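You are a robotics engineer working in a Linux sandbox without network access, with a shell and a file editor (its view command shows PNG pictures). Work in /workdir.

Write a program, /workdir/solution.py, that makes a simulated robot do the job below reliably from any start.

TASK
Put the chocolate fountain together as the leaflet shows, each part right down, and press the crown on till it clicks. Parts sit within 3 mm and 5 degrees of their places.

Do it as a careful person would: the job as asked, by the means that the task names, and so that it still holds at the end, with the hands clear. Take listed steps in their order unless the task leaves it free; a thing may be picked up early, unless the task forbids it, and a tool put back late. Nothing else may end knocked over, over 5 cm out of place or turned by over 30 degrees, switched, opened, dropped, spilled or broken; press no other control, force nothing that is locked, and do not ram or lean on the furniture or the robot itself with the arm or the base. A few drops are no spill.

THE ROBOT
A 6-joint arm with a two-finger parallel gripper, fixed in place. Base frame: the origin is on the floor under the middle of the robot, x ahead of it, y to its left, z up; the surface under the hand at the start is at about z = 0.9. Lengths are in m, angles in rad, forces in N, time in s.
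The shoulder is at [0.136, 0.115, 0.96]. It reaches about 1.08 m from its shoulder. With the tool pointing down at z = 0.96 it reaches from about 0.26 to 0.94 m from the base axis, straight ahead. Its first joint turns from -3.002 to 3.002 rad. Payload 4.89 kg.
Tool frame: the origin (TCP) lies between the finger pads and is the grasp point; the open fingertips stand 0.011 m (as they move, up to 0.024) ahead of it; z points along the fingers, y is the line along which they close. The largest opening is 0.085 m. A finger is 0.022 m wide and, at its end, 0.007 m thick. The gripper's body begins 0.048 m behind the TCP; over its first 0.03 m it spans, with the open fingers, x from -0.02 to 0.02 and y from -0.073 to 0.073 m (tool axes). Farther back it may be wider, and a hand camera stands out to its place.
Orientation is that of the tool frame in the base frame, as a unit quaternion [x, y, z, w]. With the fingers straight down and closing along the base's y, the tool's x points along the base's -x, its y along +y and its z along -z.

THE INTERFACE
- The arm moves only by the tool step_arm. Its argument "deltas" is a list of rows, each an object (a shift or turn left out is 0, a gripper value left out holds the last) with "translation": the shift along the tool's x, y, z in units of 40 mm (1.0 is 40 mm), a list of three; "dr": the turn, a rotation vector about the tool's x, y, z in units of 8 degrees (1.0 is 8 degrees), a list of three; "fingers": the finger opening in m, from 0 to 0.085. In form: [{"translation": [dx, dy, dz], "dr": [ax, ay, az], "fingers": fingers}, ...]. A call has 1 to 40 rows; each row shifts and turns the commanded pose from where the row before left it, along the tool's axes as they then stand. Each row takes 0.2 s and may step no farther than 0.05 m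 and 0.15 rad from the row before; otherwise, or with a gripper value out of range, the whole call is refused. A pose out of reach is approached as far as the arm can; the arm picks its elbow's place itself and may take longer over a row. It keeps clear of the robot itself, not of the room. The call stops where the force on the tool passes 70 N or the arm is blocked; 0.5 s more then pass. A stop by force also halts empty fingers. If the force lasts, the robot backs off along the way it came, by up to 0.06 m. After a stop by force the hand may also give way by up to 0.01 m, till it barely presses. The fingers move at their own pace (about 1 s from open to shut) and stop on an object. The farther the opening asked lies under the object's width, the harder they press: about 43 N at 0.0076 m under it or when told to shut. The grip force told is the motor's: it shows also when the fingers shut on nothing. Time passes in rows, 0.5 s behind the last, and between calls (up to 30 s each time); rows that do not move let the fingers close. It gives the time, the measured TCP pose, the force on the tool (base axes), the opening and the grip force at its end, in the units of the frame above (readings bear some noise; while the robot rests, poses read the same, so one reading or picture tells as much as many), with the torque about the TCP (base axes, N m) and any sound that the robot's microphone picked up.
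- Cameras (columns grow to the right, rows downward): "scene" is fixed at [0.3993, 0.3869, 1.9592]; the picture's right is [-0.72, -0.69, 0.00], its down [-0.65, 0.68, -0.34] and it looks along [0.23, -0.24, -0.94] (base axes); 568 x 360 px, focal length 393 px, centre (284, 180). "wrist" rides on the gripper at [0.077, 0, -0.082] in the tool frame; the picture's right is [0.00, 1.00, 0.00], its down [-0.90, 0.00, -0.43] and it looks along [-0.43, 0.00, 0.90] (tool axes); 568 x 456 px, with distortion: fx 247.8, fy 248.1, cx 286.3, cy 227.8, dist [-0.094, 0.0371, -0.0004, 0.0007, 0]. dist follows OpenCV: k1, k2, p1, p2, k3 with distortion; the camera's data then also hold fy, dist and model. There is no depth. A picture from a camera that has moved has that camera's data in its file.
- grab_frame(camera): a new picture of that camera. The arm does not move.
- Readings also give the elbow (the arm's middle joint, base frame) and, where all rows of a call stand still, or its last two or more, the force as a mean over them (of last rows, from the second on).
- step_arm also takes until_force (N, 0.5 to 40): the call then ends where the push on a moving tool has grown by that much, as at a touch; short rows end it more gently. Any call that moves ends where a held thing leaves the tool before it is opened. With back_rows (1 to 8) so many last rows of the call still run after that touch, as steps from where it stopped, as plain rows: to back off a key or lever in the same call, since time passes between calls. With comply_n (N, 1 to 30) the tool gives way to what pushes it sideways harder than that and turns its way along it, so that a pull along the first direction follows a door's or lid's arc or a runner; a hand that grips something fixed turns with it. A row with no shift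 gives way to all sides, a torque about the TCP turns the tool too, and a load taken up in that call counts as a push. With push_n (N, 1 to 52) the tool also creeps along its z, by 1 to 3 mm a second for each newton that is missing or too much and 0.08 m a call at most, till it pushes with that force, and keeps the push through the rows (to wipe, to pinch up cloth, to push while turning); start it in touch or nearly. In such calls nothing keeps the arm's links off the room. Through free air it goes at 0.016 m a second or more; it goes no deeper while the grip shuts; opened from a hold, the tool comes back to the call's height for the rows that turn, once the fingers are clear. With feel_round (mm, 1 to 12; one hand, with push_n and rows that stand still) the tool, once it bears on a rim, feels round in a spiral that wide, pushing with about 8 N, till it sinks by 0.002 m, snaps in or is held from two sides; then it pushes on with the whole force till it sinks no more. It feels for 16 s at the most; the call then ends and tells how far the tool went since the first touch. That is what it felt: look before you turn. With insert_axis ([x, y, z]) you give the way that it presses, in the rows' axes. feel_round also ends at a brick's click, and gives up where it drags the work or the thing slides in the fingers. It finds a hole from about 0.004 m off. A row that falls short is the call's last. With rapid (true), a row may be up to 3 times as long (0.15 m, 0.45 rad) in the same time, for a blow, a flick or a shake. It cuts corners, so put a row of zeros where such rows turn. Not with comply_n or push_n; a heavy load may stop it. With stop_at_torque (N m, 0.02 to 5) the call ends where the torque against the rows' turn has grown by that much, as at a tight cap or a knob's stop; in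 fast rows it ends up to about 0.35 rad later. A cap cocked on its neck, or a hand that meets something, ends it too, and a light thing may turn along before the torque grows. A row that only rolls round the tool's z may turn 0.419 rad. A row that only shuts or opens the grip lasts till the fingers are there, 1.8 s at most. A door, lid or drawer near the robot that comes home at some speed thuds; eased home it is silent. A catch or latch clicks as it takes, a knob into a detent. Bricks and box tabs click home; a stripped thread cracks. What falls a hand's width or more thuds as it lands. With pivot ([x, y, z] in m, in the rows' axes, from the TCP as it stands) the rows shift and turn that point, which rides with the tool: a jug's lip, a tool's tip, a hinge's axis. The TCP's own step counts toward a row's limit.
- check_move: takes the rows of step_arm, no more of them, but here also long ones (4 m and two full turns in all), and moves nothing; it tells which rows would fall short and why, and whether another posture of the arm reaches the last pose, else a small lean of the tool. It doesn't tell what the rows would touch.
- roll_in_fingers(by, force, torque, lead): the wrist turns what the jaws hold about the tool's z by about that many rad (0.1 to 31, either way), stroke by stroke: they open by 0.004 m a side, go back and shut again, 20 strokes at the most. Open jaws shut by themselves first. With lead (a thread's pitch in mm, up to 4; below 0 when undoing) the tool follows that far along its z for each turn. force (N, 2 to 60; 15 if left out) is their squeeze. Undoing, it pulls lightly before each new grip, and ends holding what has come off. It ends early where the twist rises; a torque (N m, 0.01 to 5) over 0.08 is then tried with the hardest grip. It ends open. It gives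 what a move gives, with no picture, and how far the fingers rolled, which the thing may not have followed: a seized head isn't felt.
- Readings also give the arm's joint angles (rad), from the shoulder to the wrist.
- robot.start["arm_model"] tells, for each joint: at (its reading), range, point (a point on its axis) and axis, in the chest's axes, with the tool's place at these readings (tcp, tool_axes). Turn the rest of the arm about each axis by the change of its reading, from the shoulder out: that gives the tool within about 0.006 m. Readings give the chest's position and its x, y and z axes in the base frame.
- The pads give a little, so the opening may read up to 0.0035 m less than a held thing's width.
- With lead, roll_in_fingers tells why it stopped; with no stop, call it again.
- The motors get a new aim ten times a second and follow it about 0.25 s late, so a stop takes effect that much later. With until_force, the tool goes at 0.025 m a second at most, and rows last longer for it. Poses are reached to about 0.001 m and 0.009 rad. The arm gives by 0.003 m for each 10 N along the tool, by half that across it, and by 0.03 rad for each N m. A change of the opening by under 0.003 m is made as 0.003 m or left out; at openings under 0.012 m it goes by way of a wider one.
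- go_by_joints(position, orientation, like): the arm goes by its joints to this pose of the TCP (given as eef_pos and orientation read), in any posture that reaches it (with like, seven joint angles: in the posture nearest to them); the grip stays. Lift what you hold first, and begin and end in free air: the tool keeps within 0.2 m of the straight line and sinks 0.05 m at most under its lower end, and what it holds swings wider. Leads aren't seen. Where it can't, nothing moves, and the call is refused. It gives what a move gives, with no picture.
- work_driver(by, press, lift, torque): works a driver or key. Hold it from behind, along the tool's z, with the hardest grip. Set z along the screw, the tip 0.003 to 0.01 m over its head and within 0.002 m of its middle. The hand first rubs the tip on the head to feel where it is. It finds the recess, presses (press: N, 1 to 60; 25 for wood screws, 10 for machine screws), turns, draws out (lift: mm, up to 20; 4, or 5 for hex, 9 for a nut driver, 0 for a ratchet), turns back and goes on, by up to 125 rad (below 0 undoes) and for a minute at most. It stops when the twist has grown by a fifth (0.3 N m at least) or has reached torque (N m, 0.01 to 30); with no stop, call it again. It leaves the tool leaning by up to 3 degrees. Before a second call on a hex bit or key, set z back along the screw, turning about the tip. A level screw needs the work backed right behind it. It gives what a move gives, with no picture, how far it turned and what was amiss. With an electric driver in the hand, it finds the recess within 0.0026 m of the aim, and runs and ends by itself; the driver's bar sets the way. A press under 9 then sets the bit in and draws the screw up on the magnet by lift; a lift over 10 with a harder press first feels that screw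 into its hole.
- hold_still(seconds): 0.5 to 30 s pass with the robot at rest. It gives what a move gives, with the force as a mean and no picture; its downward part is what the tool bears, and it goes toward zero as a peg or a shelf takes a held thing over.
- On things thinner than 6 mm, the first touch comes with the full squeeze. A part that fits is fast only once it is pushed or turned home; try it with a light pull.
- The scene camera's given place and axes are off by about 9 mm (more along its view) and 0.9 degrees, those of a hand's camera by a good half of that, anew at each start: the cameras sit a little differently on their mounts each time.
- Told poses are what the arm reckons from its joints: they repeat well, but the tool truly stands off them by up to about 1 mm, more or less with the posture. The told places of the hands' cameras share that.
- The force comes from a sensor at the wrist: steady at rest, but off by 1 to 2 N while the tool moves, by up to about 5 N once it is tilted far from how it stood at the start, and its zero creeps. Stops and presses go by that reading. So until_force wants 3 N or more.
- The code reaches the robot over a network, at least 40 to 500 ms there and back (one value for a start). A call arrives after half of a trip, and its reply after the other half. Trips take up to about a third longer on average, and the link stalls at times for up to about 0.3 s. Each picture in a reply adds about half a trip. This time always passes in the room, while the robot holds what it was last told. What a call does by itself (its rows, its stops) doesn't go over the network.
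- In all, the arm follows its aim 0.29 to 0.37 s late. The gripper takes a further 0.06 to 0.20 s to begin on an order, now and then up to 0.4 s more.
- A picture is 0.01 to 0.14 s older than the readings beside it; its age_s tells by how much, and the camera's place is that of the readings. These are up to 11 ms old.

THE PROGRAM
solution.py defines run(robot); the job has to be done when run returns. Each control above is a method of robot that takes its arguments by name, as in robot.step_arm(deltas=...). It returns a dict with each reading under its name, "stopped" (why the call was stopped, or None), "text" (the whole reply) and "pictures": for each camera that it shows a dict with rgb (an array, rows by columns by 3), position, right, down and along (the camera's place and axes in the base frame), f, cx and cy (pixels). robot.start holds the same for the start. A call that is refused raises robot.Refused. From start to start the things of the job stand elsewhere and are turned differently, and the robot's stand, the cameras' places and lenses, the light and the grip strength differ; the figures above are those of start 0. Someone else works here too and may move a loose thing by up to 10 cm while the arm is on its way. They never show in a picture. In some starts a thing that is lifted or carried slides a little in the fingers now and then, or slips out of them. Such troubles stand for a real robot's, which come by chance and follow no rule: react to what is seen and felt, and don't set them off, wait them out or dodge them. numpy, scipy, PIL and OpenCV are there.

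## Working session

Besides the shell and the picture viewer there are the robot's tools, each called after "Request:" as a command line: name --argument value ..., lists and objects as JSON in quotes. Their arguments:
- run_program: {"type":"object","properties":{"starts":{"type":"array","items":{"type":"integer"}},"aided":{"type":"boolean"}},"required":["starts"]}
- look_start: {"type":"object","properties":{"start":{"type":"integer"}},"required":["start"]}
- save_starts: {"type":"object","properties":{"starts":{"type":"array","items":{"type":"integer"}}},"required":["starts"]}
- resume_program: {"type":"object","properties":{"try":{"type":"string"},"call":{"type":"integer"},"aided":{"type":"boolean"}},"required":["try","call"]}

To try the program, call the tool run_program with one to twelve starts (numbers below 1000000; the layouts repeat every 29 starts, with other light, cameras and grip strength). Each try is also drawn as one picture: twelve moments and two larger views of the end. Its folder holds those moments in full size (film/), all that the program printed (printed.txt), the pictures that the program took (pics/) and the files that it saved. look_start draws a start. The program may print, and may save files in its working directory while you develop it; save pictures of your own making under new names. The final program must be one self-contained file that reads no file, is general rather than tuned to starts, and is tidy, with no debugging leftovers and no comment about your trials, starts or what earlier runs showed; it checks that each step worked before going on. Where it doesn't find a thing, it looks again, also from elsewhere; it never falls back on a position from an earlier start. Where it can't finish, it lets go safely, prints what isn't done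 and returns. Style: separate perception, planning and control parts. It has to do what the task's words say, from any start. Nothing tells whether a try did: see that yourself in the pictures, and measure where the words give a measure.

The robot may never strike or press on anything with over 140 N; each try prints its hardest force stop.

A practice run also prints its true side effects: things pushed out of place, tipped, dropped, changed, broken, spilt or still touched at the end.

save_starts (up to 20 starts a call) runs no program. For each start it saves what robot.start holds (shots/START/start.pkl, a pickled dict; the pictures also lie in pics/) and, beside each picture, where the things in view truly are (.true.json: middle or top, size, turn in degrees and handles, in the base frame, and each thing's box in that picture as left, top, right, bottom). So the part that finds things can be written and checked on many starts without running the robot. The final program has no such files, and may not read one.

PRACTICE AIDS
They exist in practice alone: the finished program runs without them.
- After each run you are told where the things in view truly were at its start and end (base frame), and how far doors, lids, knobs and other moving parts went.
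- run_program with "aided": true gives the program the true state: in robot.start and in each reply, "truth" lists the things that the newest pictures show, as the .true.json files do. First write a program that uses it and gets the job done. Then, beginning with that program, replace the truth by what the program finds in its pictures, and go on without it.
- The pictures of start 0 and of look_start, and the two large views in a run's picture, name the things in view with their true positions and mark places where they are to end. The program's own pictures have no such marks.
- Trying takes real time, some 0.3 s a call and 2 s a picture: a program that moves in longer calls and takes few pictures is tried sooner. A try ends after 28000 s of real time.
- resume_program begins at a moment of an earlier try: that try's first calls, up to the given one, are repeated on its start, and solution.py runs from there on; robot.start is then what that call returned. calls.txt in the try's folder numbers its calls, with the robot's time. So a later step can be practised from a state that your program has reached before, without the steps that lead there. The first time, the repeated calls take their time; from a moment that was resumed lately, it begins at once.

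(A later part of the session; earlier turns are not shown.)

View /workdir/tmp/m0.png

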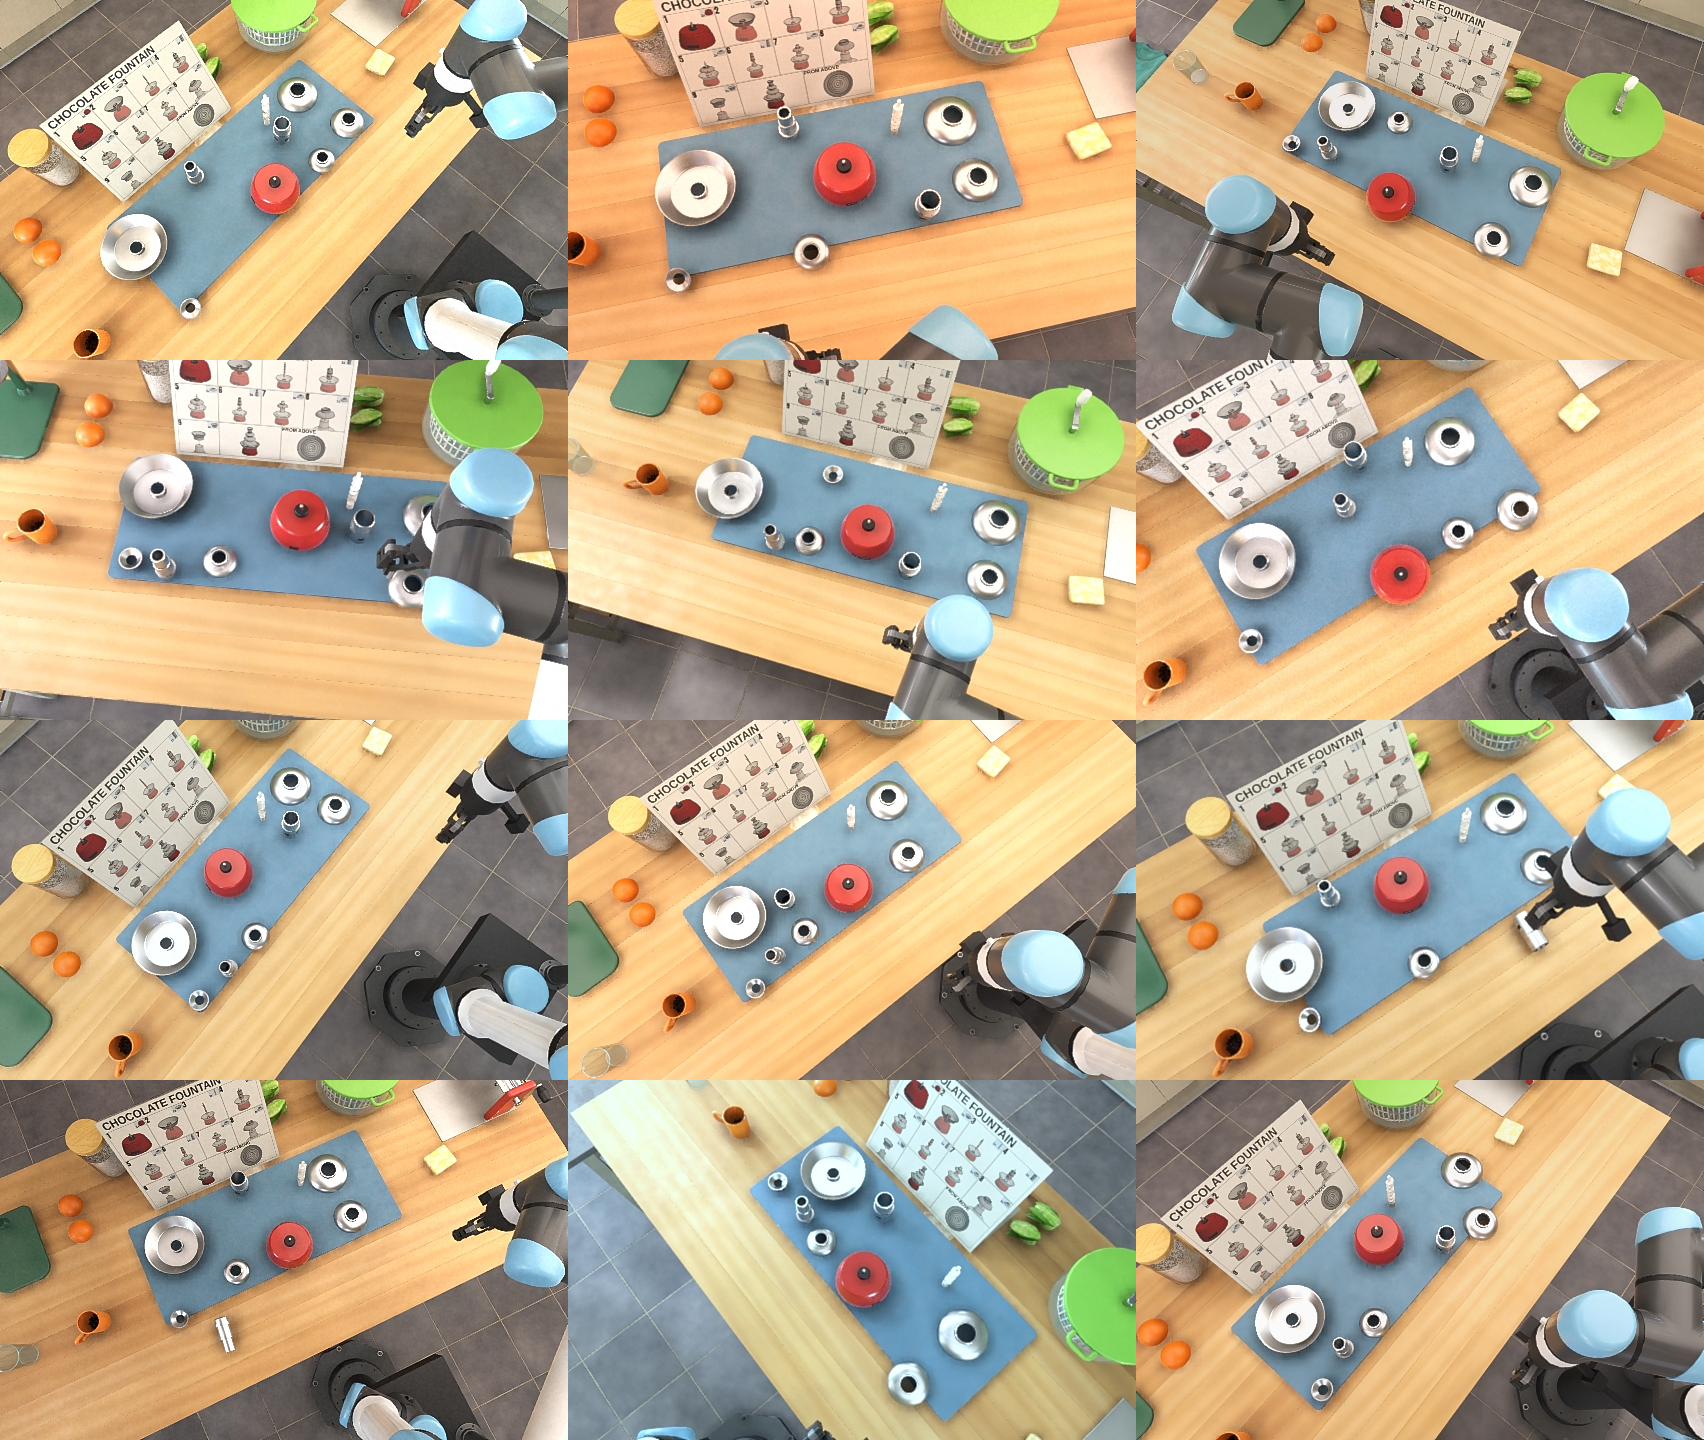

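View /workdir/tmp/a.png

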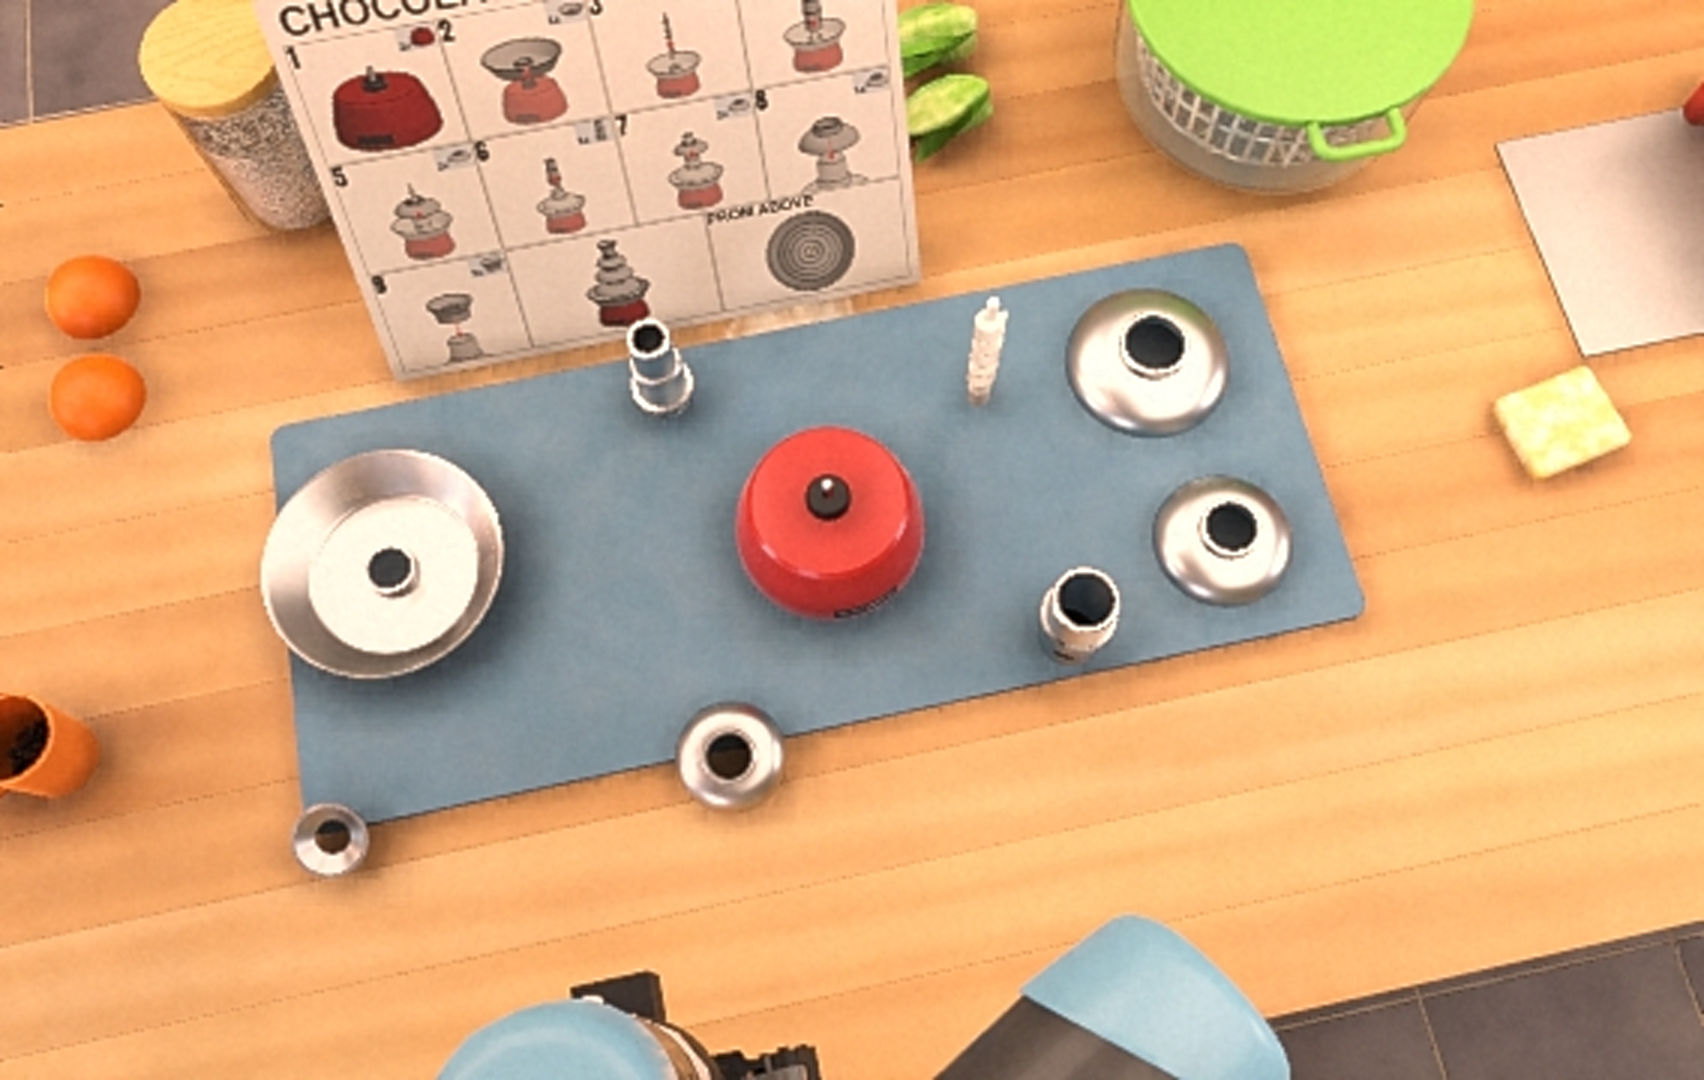

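```bash
cd /workdir; cat > lib0.py <<'E'
import numpy as np, pickle, cv2
from scipy.spatial.transform import Rotation as Rot
DOWN=np.array([[-1.,0,0],[0,1,0],[0,0,-1]])
def Rz(a): return Rot.from_euler('z',a).as_matrix()
def Ry(a): return Rot.from_euler('y',a).as_matrix()
def Rx(a): return Rot.from_euler('x',a).as_matrix()
CAM_P=np.array([0.077,0,-0.082])
CAM_R=np.array([[0,1,0],[-0.9027,0,-0.4302],[-0.4302,0,0.9027]]).T
class Arm:
    def __init__(s,robot):
        s.r=robot; s.last=robot.start; s.n=0
    @property
    def p(s): return np.array(s.last['eef_pos'])
    @property
    def R(s): return Rot.from_quat(s.last['orientation']).as_matrix()
    def rows(s,p,R,step=0.04,turn=0.12,p0=None,R0=None):
        p0=s.p if p0 is None else p0; R0=s.R if R0 is None else R0
        rv=Rot.from_matrix(R0.T@R).as_rotvec()
        n=max(1,int(np.ceil(max(np.linalg.norm(p-p0)/step,np.linalg.norm(rv)/turn))))
        out=[];Rc=R0
        for i in range(n):
            out.append({'translation':(Rc.T@(p-p0)/n/0.04).tolist(),'dr':(rv/n/np.radians(8)).tolist()})
            Rc=Rc@Rot.from_rotvec(rv/n).as_matrix()
        return out
    def go(s,p,R,step=0.04,fingers=None,**kw):
        rows=s.rows(np.array(p,float),R,step)
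        if fingers is not None: rows[0]['fingers']=fingers
        while rows:
            s.last=s.r.step_arm(deltas=rows[:40],**kw); rows=rows[40:]
            if s.last['stopped']: print('STOP',s.last['stopped']); break
        return s.last
    def shot(s,name,cam='wrist'):
        o=s.r.grab_frame(camera=cam)
        pickle.dump({'pic':o['pictures'][cam],'p':s.p,'R':s.R,'truth':o.get('truth')},open(f'{name}.pkl','wb'))
        return o
def look_pose(target,dist,az,el):
    """camera looks at target from dist; az: heading of the view, el: angle below horizontal"""
    R=Rz(az)@Ry(-(np.radians(64.5)-el))@DOWN
    along=R@CAM_R[:,2]
    c=np.array(target)-dist*along
    return c-R@CAM_P,R
E
cat > solution.py <<'E'
exec(open('/workdir/lib0.py').read()) if False else None
E
cat lib0.py > solution.py; cat >> solution.py <<'E'
def run(robot):
    a=Arm(robot)
    T={t['name']:t for t in robot.start['truth']['things']} if isinstance(robot.start['truth'],dict) else {t['name']:t for t in robot.start['truth']}
    print(robot.start['truth'])
    o=a.go([0.6,0.2,1.25],DOWN)
    print(o['text']); print(o.keys(), o['pictures'].keys())
    print(robot.check_move(deltas=[{'translation':[-10,0,0]}])['text'])
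    a.go(a.p,DOWN,fingers=0.085)
    for i,(y,z,d) in enumerate([(0.19,1.05,0.28),(0.27,1.1,0.2),(0.12,1.1,0.2),(0.27,1.02,0.2),(0.12,1.02,0.2)]):
        p,R=look_pose([1.02,y,z],d,0,np.radians(35))
        p=p+np.array([0,0,-0.02])
        print(p)
        o=a.go(p,R); print(o['eef_pos'],o['stopped'])
        a.shot(f'leaf{i}')
        if i==0: break
E

```

```text
(no output)
```

Request:
run_program --starts '[1]' --aided true

```text
start 1: the program ran to its end; ended at 6 s after 5 calls; force stops 0; side effects: none; picture: runs/004_start1/film.png
truly, at the start (base frame, m): fountain base middle [0.699, 0.154, 0.958], turned -78.0 degrees; fountain basin middle [0.734, 0.476, 0.925], turned -178.0 degrees; auger middle [0.785, 0.02, 0.984], turned -90.0 degrees; lower tower middle [0.585, 0.0, 0.953], turned 148.0 degrees; upper tower middle [0.836, 0.256, 0.957], turned -156.0 degrees; large tier middle [0.785, -0.115, 0.925], turned -90.0 degrees; medium tier middle [0.632, -0.13, 0.924], turned -132.0 degrees; small tier middle [0.546, 0.257, 0.921], turned -79.0 degrees; fountain crown middle [0.549, 0.537, 0.917], turned -79.0 degrees
truly, at the end (base frame, m): fountain base middle [0.699, 0.154, 0.958], turned -78.0 degrees; fountain basin middle [0.734, 0.476, 0.925], turned -178.0 degrees; auger middle [0.785, 0.02, 0.984], turned -90.0 degrees; lower tower middle [0.585, 0.0, 0.953], turned 148.0 degrees; upper tower middle [0.836, 0.256, 0.957], turned -156.0 degrees; large tier middle [0.785, -0.115, 0.925], turned -90.0 degrees; medium tier middle [0.632, -0.13, 0.924], turned -132.0 degrees; small tier middle [0.546, 0.257, 0.921], turned -79.0 degrees; fountain crown middle [0.549, 0.537, 0.917], turned -79.0 degrees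; fountain leaflet middle [0.99, 0.25, 1.033], turned -90.0 degrees; blue draining board middle [0.715, 0.17, 0.912], turned -90.0 degrees; washed lettuce heart middle [1.038, -0.013, 0.916], turned 102.0 degrees; washed lettuce heart middle [1.111, -0.017, 0.918], turned 90.0 degrees; lid middle [1.09, 0.52, 1.067], turned 90.0 degrees; glass storage jar middle [1.09, 0.52, 0.982], turned 90.0 degrees
[{'name': 'fountain base', 'centre': [0.699, 0.154, 0.958], 'size': [0.14, 0.14, 0.101], 'yaw': -78.0, 'tilt': 0, 'foot_top_z': [0.908, 1.009]}, {'name': 'fountain basin', 'centre': [0.734, 0.476, 0.925], 'size': [0.174, 0.174, 0.035], 'yaw': -178.0, 'tilt': 0, 'foot_top_z': [0.908, 0.943]}, {'name': 'auger', 'centre': [0.785, 0.02, 0.984], 'size': [0.02, 0.02, 0.152], 'yaw': -90.0, 'tilt': 0, 'foot_top_z': [0.908, 1.06]}, {'name': 'lower tower', 'centre': [0.585, 0.0, 0.953], 'size': [0.052, 0.052, 0.09], 'yaw': 148.0, 'tilt': 0, 'foot_top_z': [0.908, 0.998]}, {'name': 'upper tower', 'centre': [0.836, 0.256, 0.957], 'size': [0.046, 0.046, 0.098], 'yaw': -156.0, 'tilt': 0, 'foot_top_z': [0.908, 1.006]}, {'name': 'large tier', 'centre': [0.785, -0.115, 0.925], 'size': [0.128, 0.128, 0.035], 'yaw': -90.0, 'tilt': 0, 'foot_top_z': [0.908, 0.943]}, {'name': 'medium tier', 'centre': [0.632, -0.13, 0.924], 'size': [0.104, 0.104, 0.032], 'yaw': -132.0, 'tilt': 0, 'foot_top_z': [0.908, 0.94]}, {'name': 'small tier', 'centre': [0.546, 0.257, 0.921], 'size': [0.08, 0.08, 0.029], 'yaw': -79.0, 'tilt': 10, 'foot_top_z': [0.899, 0.944]}, {'name': 'fountain crown', 'centre': [0.549, 0.537, 0.917], 'size': [0.052, 0.052, 0.022], 'yaw': -79.0, 'tilt': 23, 'foot_top_z': [0.895, 0.94]}]
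clock: 2.4
eef_pos: [0.5996, 0.1997, 1.25]
orientation: [0.0, 1.0, 0.0, -0.001]
contact_force: [0.2, -0.3, 0.2]
ft_torque: [0.03, 0.02, 0.0]
opening: 0.0851
gripper_force: 0.0
joint angles: [0.119, 0.202, 0.0, 1.07, 1.271, 1.569, 0.119]
elbow: [0.144, 0.0169, 1.3759]
joints allow a turn about the tool's z of: [2.793, -3.142]
chest position: [0.0001, 0.0001, 0.9599]
chest axes: [[1.0, -0.0001, -0.0001], [0.0001, 1.0, 0.0], [0.0001, 0.0, 1.0]]
dict_keys(['stopped', 'text', 'clock', 'eef_pos', 'orientation', 'contact_force', 'ft_torque', 'opening', 'gripper_force', 'joint angles', 'elbow', "joints allow a turn about the tool's z of", 'chest position', 'chest axes', 'truth', 'pictures']) dict_keys([])
would fall short: row 1 (row 1: joint 3 at its end (1 is at the shoulder); short by 0.232 m and 0.0 rad; no clear posture reaches the last pose from here)
[0.89809355 0.19       1.1572197 ]
[0.899, 0.1904, 1.1582] None
```

```bash
cd /workdir; ls -R runs/004_start1; cat runs/004_start1/calls.txt; python3 -c "
import cv2,pickle
d=pickle.load(open('runs/004_start1/leaf0.pkl','rb'))
print(d['truth'])
cv2.imwrite('tmp/a.png',cv2.resize(d['pic']['rgb'][::-1,::-1,::-1],None,fx=3,fy=3,interpolation=cv2.INTER_CUBIC))"
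```

```text
runs/004_start1:
calls.txt
film
film.png
leaf0.pkl
pics
printed.txt
solution.py

runs/004_start1/film:
00_0s.png
01_0s.png
02_0s.png
03_6s.png
04_6s.png
05_6s.png
06_6s.png
07_6s.png
08_6s.png
09_6s.png
10_6s.png
11_6s.png

runs/004_start1/pics:
000_scene.json
000_scene.png
000_wrist.json
000_wrist.png
006_wrist.json
006_wrist.png
1 2.4 s step_arm
2 2.5 s check_move
3 3.4 s step_arm
4 5.8 s step_arm
5 5.9 s grab_frame
[{'name': 'fountain base', 'centre': [0.699, 0.154, 0.958], 'size': [0.14, 0.14, 0.101], 'yaw': -78.0, 'tilt': 0, 'foot_top_z': [0.908, 1.009]}, {'name': 'fountain basin', 'centre': [0.734, 0.476, 0.925], 'size': [0.174, 0.174, 0.035], 'yaw': -178.0, 'tilt': 0, 'foot_top_z': [0.908, 0.943]}, {'name': 'auger', 'centre': [0.785, 0.02, 0.984], 'size': [0.02, 0.02, 0.152], 'yaw': -90.0, 'tilt': 0, 'foot_top_z': [0.908, 1.06]}, {'name': 'lower tower', 'centre': [0.585, 0.0, 0.953], 'size': [0.052, 0.052, 0.09], 'yaw': 148.0, 'tilt': 0, 'foot_top_z': [0.908, 0.998]}, {'name': 'upper tower', 'centre': [0.836, 0.256, 0.957], 'size': [0.046, 0.046, 0.098], 'yaw': -156.0, 'tilt': 0, 'foot_top_z': [0.908, 1.006]}, {'name': 'large tier', 'centre': [0.785, -0.115, 0.925], 'size': [0.128, 0.128, 0.035], 'yaw': -90.0, 'tilt': 0, 'foot_top_z': [0.908, 0.943]}, {'name': 'medium tier', 'centre': [0.632, -0.13, 0.924], 'size': [0.104, 0.104, 0.032], 'yaw': -132.0, 'tilt': 0, 'foot_top_z': [0.908, 0.94]}, {'name': 'small tier', 'centre': [0.546, 0.257, 0.921], 'size': [0.08, 0.08, 0.029], 'yaw': -79.0, 'tilt': 10, 'foot_top_z': [0.899, 0.944]}, {'name': 'fountain crown', 'centre': [0.549, 0.537, 0.917], 'size': [0.052, 0.052, 0.022], 'yaw': -79.0, 'tilt': 23, 'foot_top_z': [0.895, 0.94]}, {'name': 'fountain leaflet', 'centre': [0.99, 0.25, 1.033], 'size': [0.42, 0.193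, 0.265], 'yaw': -90.0, 'tilt': 0, 'foot_top_z': [0.9, 1.165]}, {'name': 'blue draining board', 'centre': [0.715, 0.17, 0.912], 'size': [0.78, 0.32, 0.024], 'yaw': -90.0, 'tilt': 0, 'foot_top_z': [0.9, 0.924]}, {'name': 'washed lettuce heart', 'centre': [1.038, -0.013, 0.916], 'size': [0.085, 0.05, 0.04], 'yaw': 102.0, 'tilt': 17, 'foot_top_z': [0.883, 0.949]}, {'name': 'washed lettuce heart', 'centre': [1.111, -0.017, 0.918], 'size': [0.085, 0.05, 0.04], 'yaw': 90.0, 'tilt': 10, 'foot_top_z': [0.89, 0.946]}, {'name': 'lid', 'centre': [1.09, 0.52, 1.067], 'size': [0.1, 0.1, 0.025], 'yaw': 90.0, 'tilt': 0, 'foot_top_z': [1.054, 1.08]}, {'name': 'glass storage jar', 'centre': [1.09, 0.52, 0.982], 'size': [0.1, 0.1, 0.164], 'yaw': 90.0, 'tilt': 0, 'foot_top_z': [0.9, 1.064]}]
```

View /workdir/tmp/a.png

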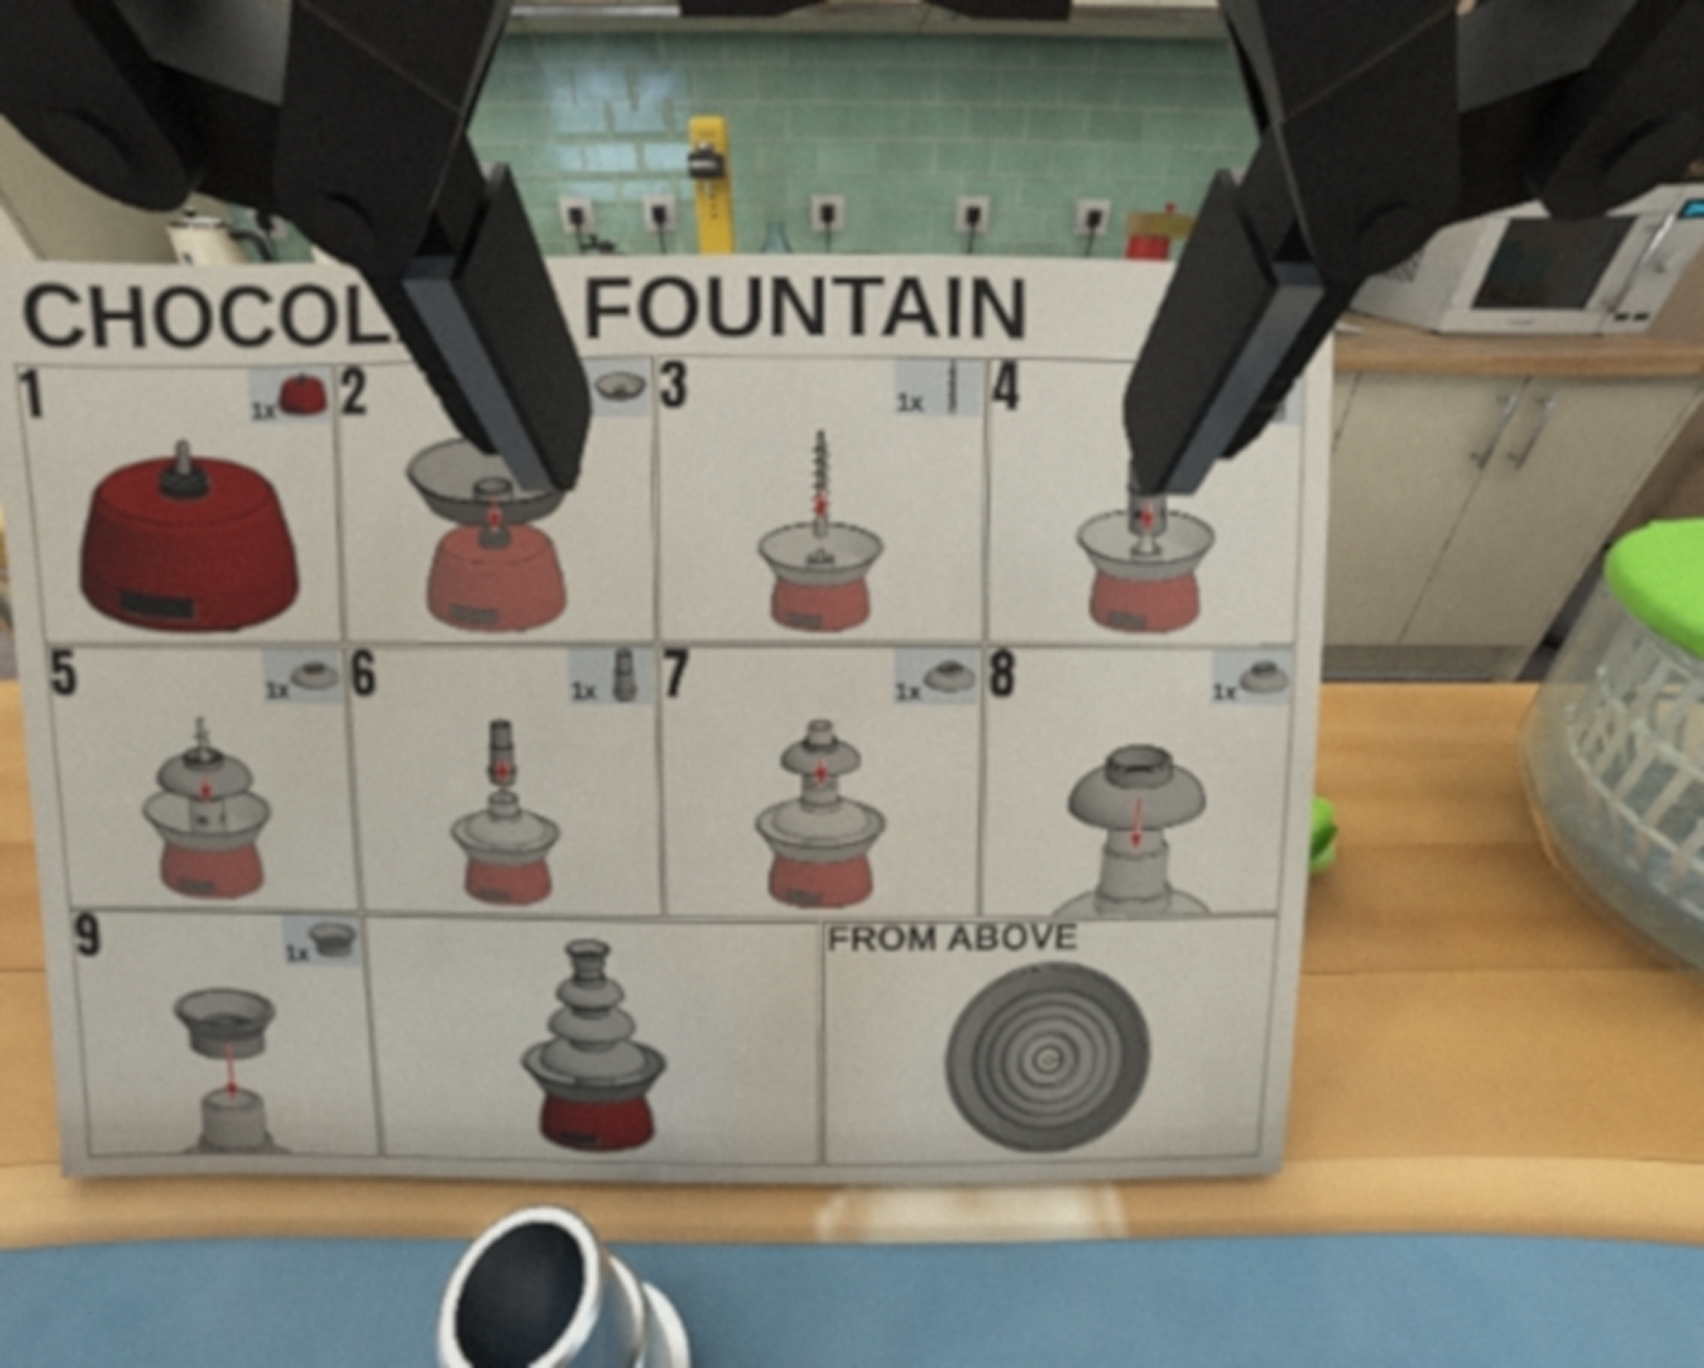

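```bash
cd /workdir; cat lib0.py > solution.py; cat >> solution.py <<'E'
def hand_pts():
    P=[]
    for y in(-1,1):
        for z in np.arange(-0.05,0.021,0.01): P.append([0,y*0.048,z,0.018])
        for z in np.arange(-0.1,-0.04,0.01): P.append([0,y*0.055,z,0.028])
    for z in np.arange(-0.3,-0.07,0.02): P.append([0,0,z,0.05])
    P.append([0.077,0,-0.095,0.04])
    return np.array(P)
HP=hand_pts()
def clear(p,R,T):
    W=p+HP[:,:3]@R.T
    m=(W[:,2]-HP[:,3]-0.91).min()
    for t in T.values():
        c=t['centre'];r=t['size'][0]/2;top=t['foot_top_z'][1]
        d=np.hypot(np.maximum(np.hypot(W[:,0]-c[0],W[:,1]-c[1])-r,0),np.maximum(W[:,2]-top,0))-HP[:,3]
        m=min(m,d.min())
    if (W[:,0]+HP[:,3]).max()>0.93: m=-1
    return m
def run(robot):
    a=Arm(robot)
    T={t['name']:t for t in robot.start['truth']}
    for n,t in T.items():
        c=np.array(t['centre'])
        for el in (12,35,64.5,88):
            best=None
            for d in np.arange(0.12,0.35,0.01):
                for az in (0,0.3,-0.3,0.6,-0.6,1.0,-1.0,1.4,-1.4):
                    p,R=look_pose(c,d,az,np.radians(el))
                    p=p+R@CAM_R[:,1]*d*0.25
                    if clear(p,R,T)>0.008 and d>t['size'][0]*1.0 and d>t['size'][2]*1.2: best=(p,R);break
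                if best: break
            if not best: print('none',n,el); continue
            p,R=best
            a.go([a.p[0],a.p[1],max(a.p[2],1.18)],a.R)
            a.go([p[0],p[1],max(p[2],1.18)],R)
            o=a.go(p,R); print(n,el,d,az,np.round(a.p-p,4),o['joint angles'])
            a.shot(f"v_{n.replace(' ','_')}_{int(el)}")
    a.go([a.p[0],a.p[1],max(a.p[2],1.18)],a.R)
E

```

```text
(no output)
```

Request:
run_program --starts '[4]' --aided true

```text
start 4: the program ran to its end; ended at 189 s after 133 calls; force stops 0; side effects: none; picture: runs/005_start4/film.png
truly, at the start (base frame, m): fountain base middle [0.713, 0.249, 0.958], turned -90.0 degrees; fountain basin middle [0.731, 0.628, 0.925], turned -64.0 degrees; auger middle [0.829, 0.1, 0.984], turned -90.0 degrees; lower tower middle [0.648, 0.129, 0.953], turned 31.0 degrees; upper tower middle [0.629, 0.469, 0.957], turned 170.0 degrees; large tier middle [0.838, -0.064, 0.925], turned 90.0 degrees; medium tier middle [0.68, -0.067, 0.924], turned 136.0 degrees; small tier middle [0.657, 0.389, 0.922], turned -90.0 degrees; fountain crown middle [0.847, 0.381, 0.919], turned 178.0 degrees
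truly, at the end (base frame, m): fountain base middle [0.713, 0.249, 0.958], turned -90.0 degrees; fountain basin middle [0.731, 0.628, 0.925], turned -64.0 degrees; auger middle [0.829, 0.1, 0.984], turned -90.0 degrees; lower tower middle [0.648, 0.129, 0.953], turned 31.0 degrees; upper tower middle [0.629, 0.469, 0.957], turned 170.0 degrees; large tier middle [0.838, -0.064, 0.925], turned 90.0 degrees; medium tier middle [0.68, -0.067, 0.924], turned 136.0 degrees; small tier middle [0.751, 0.418, 0.922], turned -90.0 degrees; fountain crown middle [0.847, 0.381, 0.919], turned 178.0 degrees; fountain leaflet middle [1.04, 0.35, 1.033], turned -90.0 degrees; blue draining board middle [0.758, 0.25, 0.912], turned -90.0 degrees; lid middle [1.14, 0.62, 1.067], turned 90.0 degrees; glass storage jar middle [1.14, 0.62, 0.982], turned 90.0 degrees; washed lettuce heart middle [1.088, 0.087, 0.916], turned 102.0 degrees
truly, parts that move: salad spinner lid turns from 0 (shut) to 100 (open) degrees: -0 at the start, -0 to -0 on the way, -0 at the end; salad spinner crank turns from 0 (shut) to 360 (open) degrees: 0 at the start, 0 to 0 on the way, 0 at the end; spinner basket turns from 0 (shut) to 360 (open) degrees: 0 at the start, 0 to 0 on the way, 0 at the end
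, 1.525, -0.038]
auger 35 0.19000000000000006 0 [ 0.0002 -0.0002 -0.0005] [-0.054, 0.374, 0.0, 1.447, 2.339, 1.545, -0.052]
auger 64.5 0.19000000000000006 0 [-0.0003 -0.0001  0.0007] [-0.044, 0.867, 0.0, 0.442, 1.306, 1.569, -0.04]
none auger 88
lower tower 12 0.12 0.6 [0.     0.0004 0.0006] [-0.269, 0.136, 0.0, 2.227, 3.065, 0.916, -0.623]
lower tower 35 0.12 -0.6 [ 0.0006 -0.0001 -0.0008] [0.091, 0.218, 0.0, 1.866, 2.499, 1.888, 0.627]
lower tower 64.5 0.12 -0.6 [-0.0007 -0.0001  0.0001] [-0.054, 0.368, 0.0, 1.518, 1.885, 1.574, 0.546]
lower tower 88 0.12 -0.6 [-0.      0.0004 -0.0009] [-0.134, 0.585, 0.0, 1.215, 1.424, 1.388, 0.429]
upper tower 12 0.12 0 [-0.0009 -0.0014  0.0012] [0.668, 0.494, 0.0, 1.717, 3.007, 2.086, 0.447]
upper tower 35 0.12 0 [ 0.0005 -0.0003 -0.0002] [0.576, 0.496, 0.0, 1.466, 2.405, 1.843, 0.51]
upper tower 64.5 0.12 0 [ 0.0004 -0.0002 -0.0002] [0.475, 0.716, 0.0, 0.963, 1.674, 1.576, 0.476]
upper tower 88 0.12 0.3 [-0.0052 -0.0082  0.0676] [0.464, 1.124, 0.0, 0.037, 0.885, 1.511, 0.253]
large tier 12 0.13 0 [ 0.      0.0006 -0.0004] [-0.342, 0.524, 0.0, 1.789, 3.206, 1.304, -0.211]
large tier 35 0.13 0 [-0.0007 -0.0007 -0.0001] [-0.293, 0.555, 0.0, 1.454, 2.51, 1.428, -0.257]
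large tier 64.5 0.15000000000000002 1.4 [-0.0016 -0.0011  0.0006] [-0.195, 0.731, 0.0, 0.939, 1.667, 1.573, -1.595]
none large tier 88
medium tier 12 0.12 0 [-0.0009 -0.0009 -0.0002] [-0.466, 0.255, 0.0, 2.229, 3.344, 1.215, -0.302]
medium tier 35 0.12 0 [0.0013 0.0001 0.0001] [-0.38, 0.25, 0.0, 1.932, 2.67, 1.388, -0.332]
medium tier 64.5 0.14 0 [-0.0002 -0.0005 -0.0001] [-0.3, 0.449, 0.0, 1.426, 1.874, 1.574, -0.305]
medium tier 88 0.15000000000000002 0 [-0.0006  0.0008 -0.0004] [-0.257, 0.771, 0.0, 0.888, 1.253, 1.665, -0.236]
small tier 12 0.16000000000000003 0.6 [-0.0002 -0.      0.0001] [0.286, 0.326, 0.0, 2.068, 3.29, 1.325, -0.19]
small tier 35 0.14 -0.3 [ 0.0007  0.0003 -0.0006] [0.494, 0.463, 0.0, 1.557, 2.402, 1.925, 0.723]
small tier 64.5 0.14 0.3 [-0.0005  0.0003 -0.0004] [0.384, 0.667, 0.0, 1.086, 1.749, 1.574, 0.084]
small tier 88 0.14 0.3 [-0.0013  0.0001 -0.0004] [0.37, 1.131, 0.0, 0.243, 0.963, 1.538, 0.063]
fountain crown 12 0.12 0 [-0.0002  0.     -0.0008] [0.379, 0.78, 0.0, 1.351, 3.012, 1.871, 0.241]
fountain crown 35 0.12 0 [-0.0001  0.0005 -0.0003] [0.332, 0.833, 0.0, 1.007, 2.332, 1.731, 0.29]
fountain crown 64.5 0.21000000000000008 0.3 [-0.0061 -0.0081  0.1181] [0.316, 1.047, 0.0, 0.031, 1.44, 1.667, 0.208]
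none fountain crown 88
```

```bash
cd /workdir; cat > tmp/mont.py <<'E'
import cv2,pickle,sys,glob,numpy as np
def mont(files,out,cols=3,scale=1.0,crop=None):
    ims=[]
    for f in files:
        im=pickle.load(open(f,'rb'))['pic']['rgb'][:,:,::-1] if f.endswith('pkl') else cv2.imread(f)
        im=im[::-1,::-1]
        if crop: im=im[crop[1]:crop[3],crop[0]:crop[2]]
        im=cv2.resize(im,None,fx=scale,fy=scale,interpolation=cv2.INTER_CUBIC)
        cv2.putText(im,f.split('/')[-1],(3,14),0,0.5,(0,255,0),1); ims.append(im)
    while len(ims)%cols: ims.append(ims[0]*0)
    cv2.imwrite(out,np.vstack([np.hstack(ims[i:i+cols]) for i in range(0,len(ims),cols)]))
E
python3 -c "
import sys;sys.path.insert(0,'tmp')
from mont import *
g=lambda n:sorted(glob.glob(f'runs/005_start4/v_{n}*.pkl'))
mont(g('fountain_base')+g('fountain_basin')+g('auger'),'tmp/a.png',4,1.1,(84,100,484,456))
mont(g('lower')+g('upper')+g('fountain_crown'),'tmp/b.png',4,1.1,(84,100,484,456))
mont(g('large')+g('medium')+g('small'),'tmp/c.png',4,1.1,(84,100,484,456))
"
```

```text
(no output)
```

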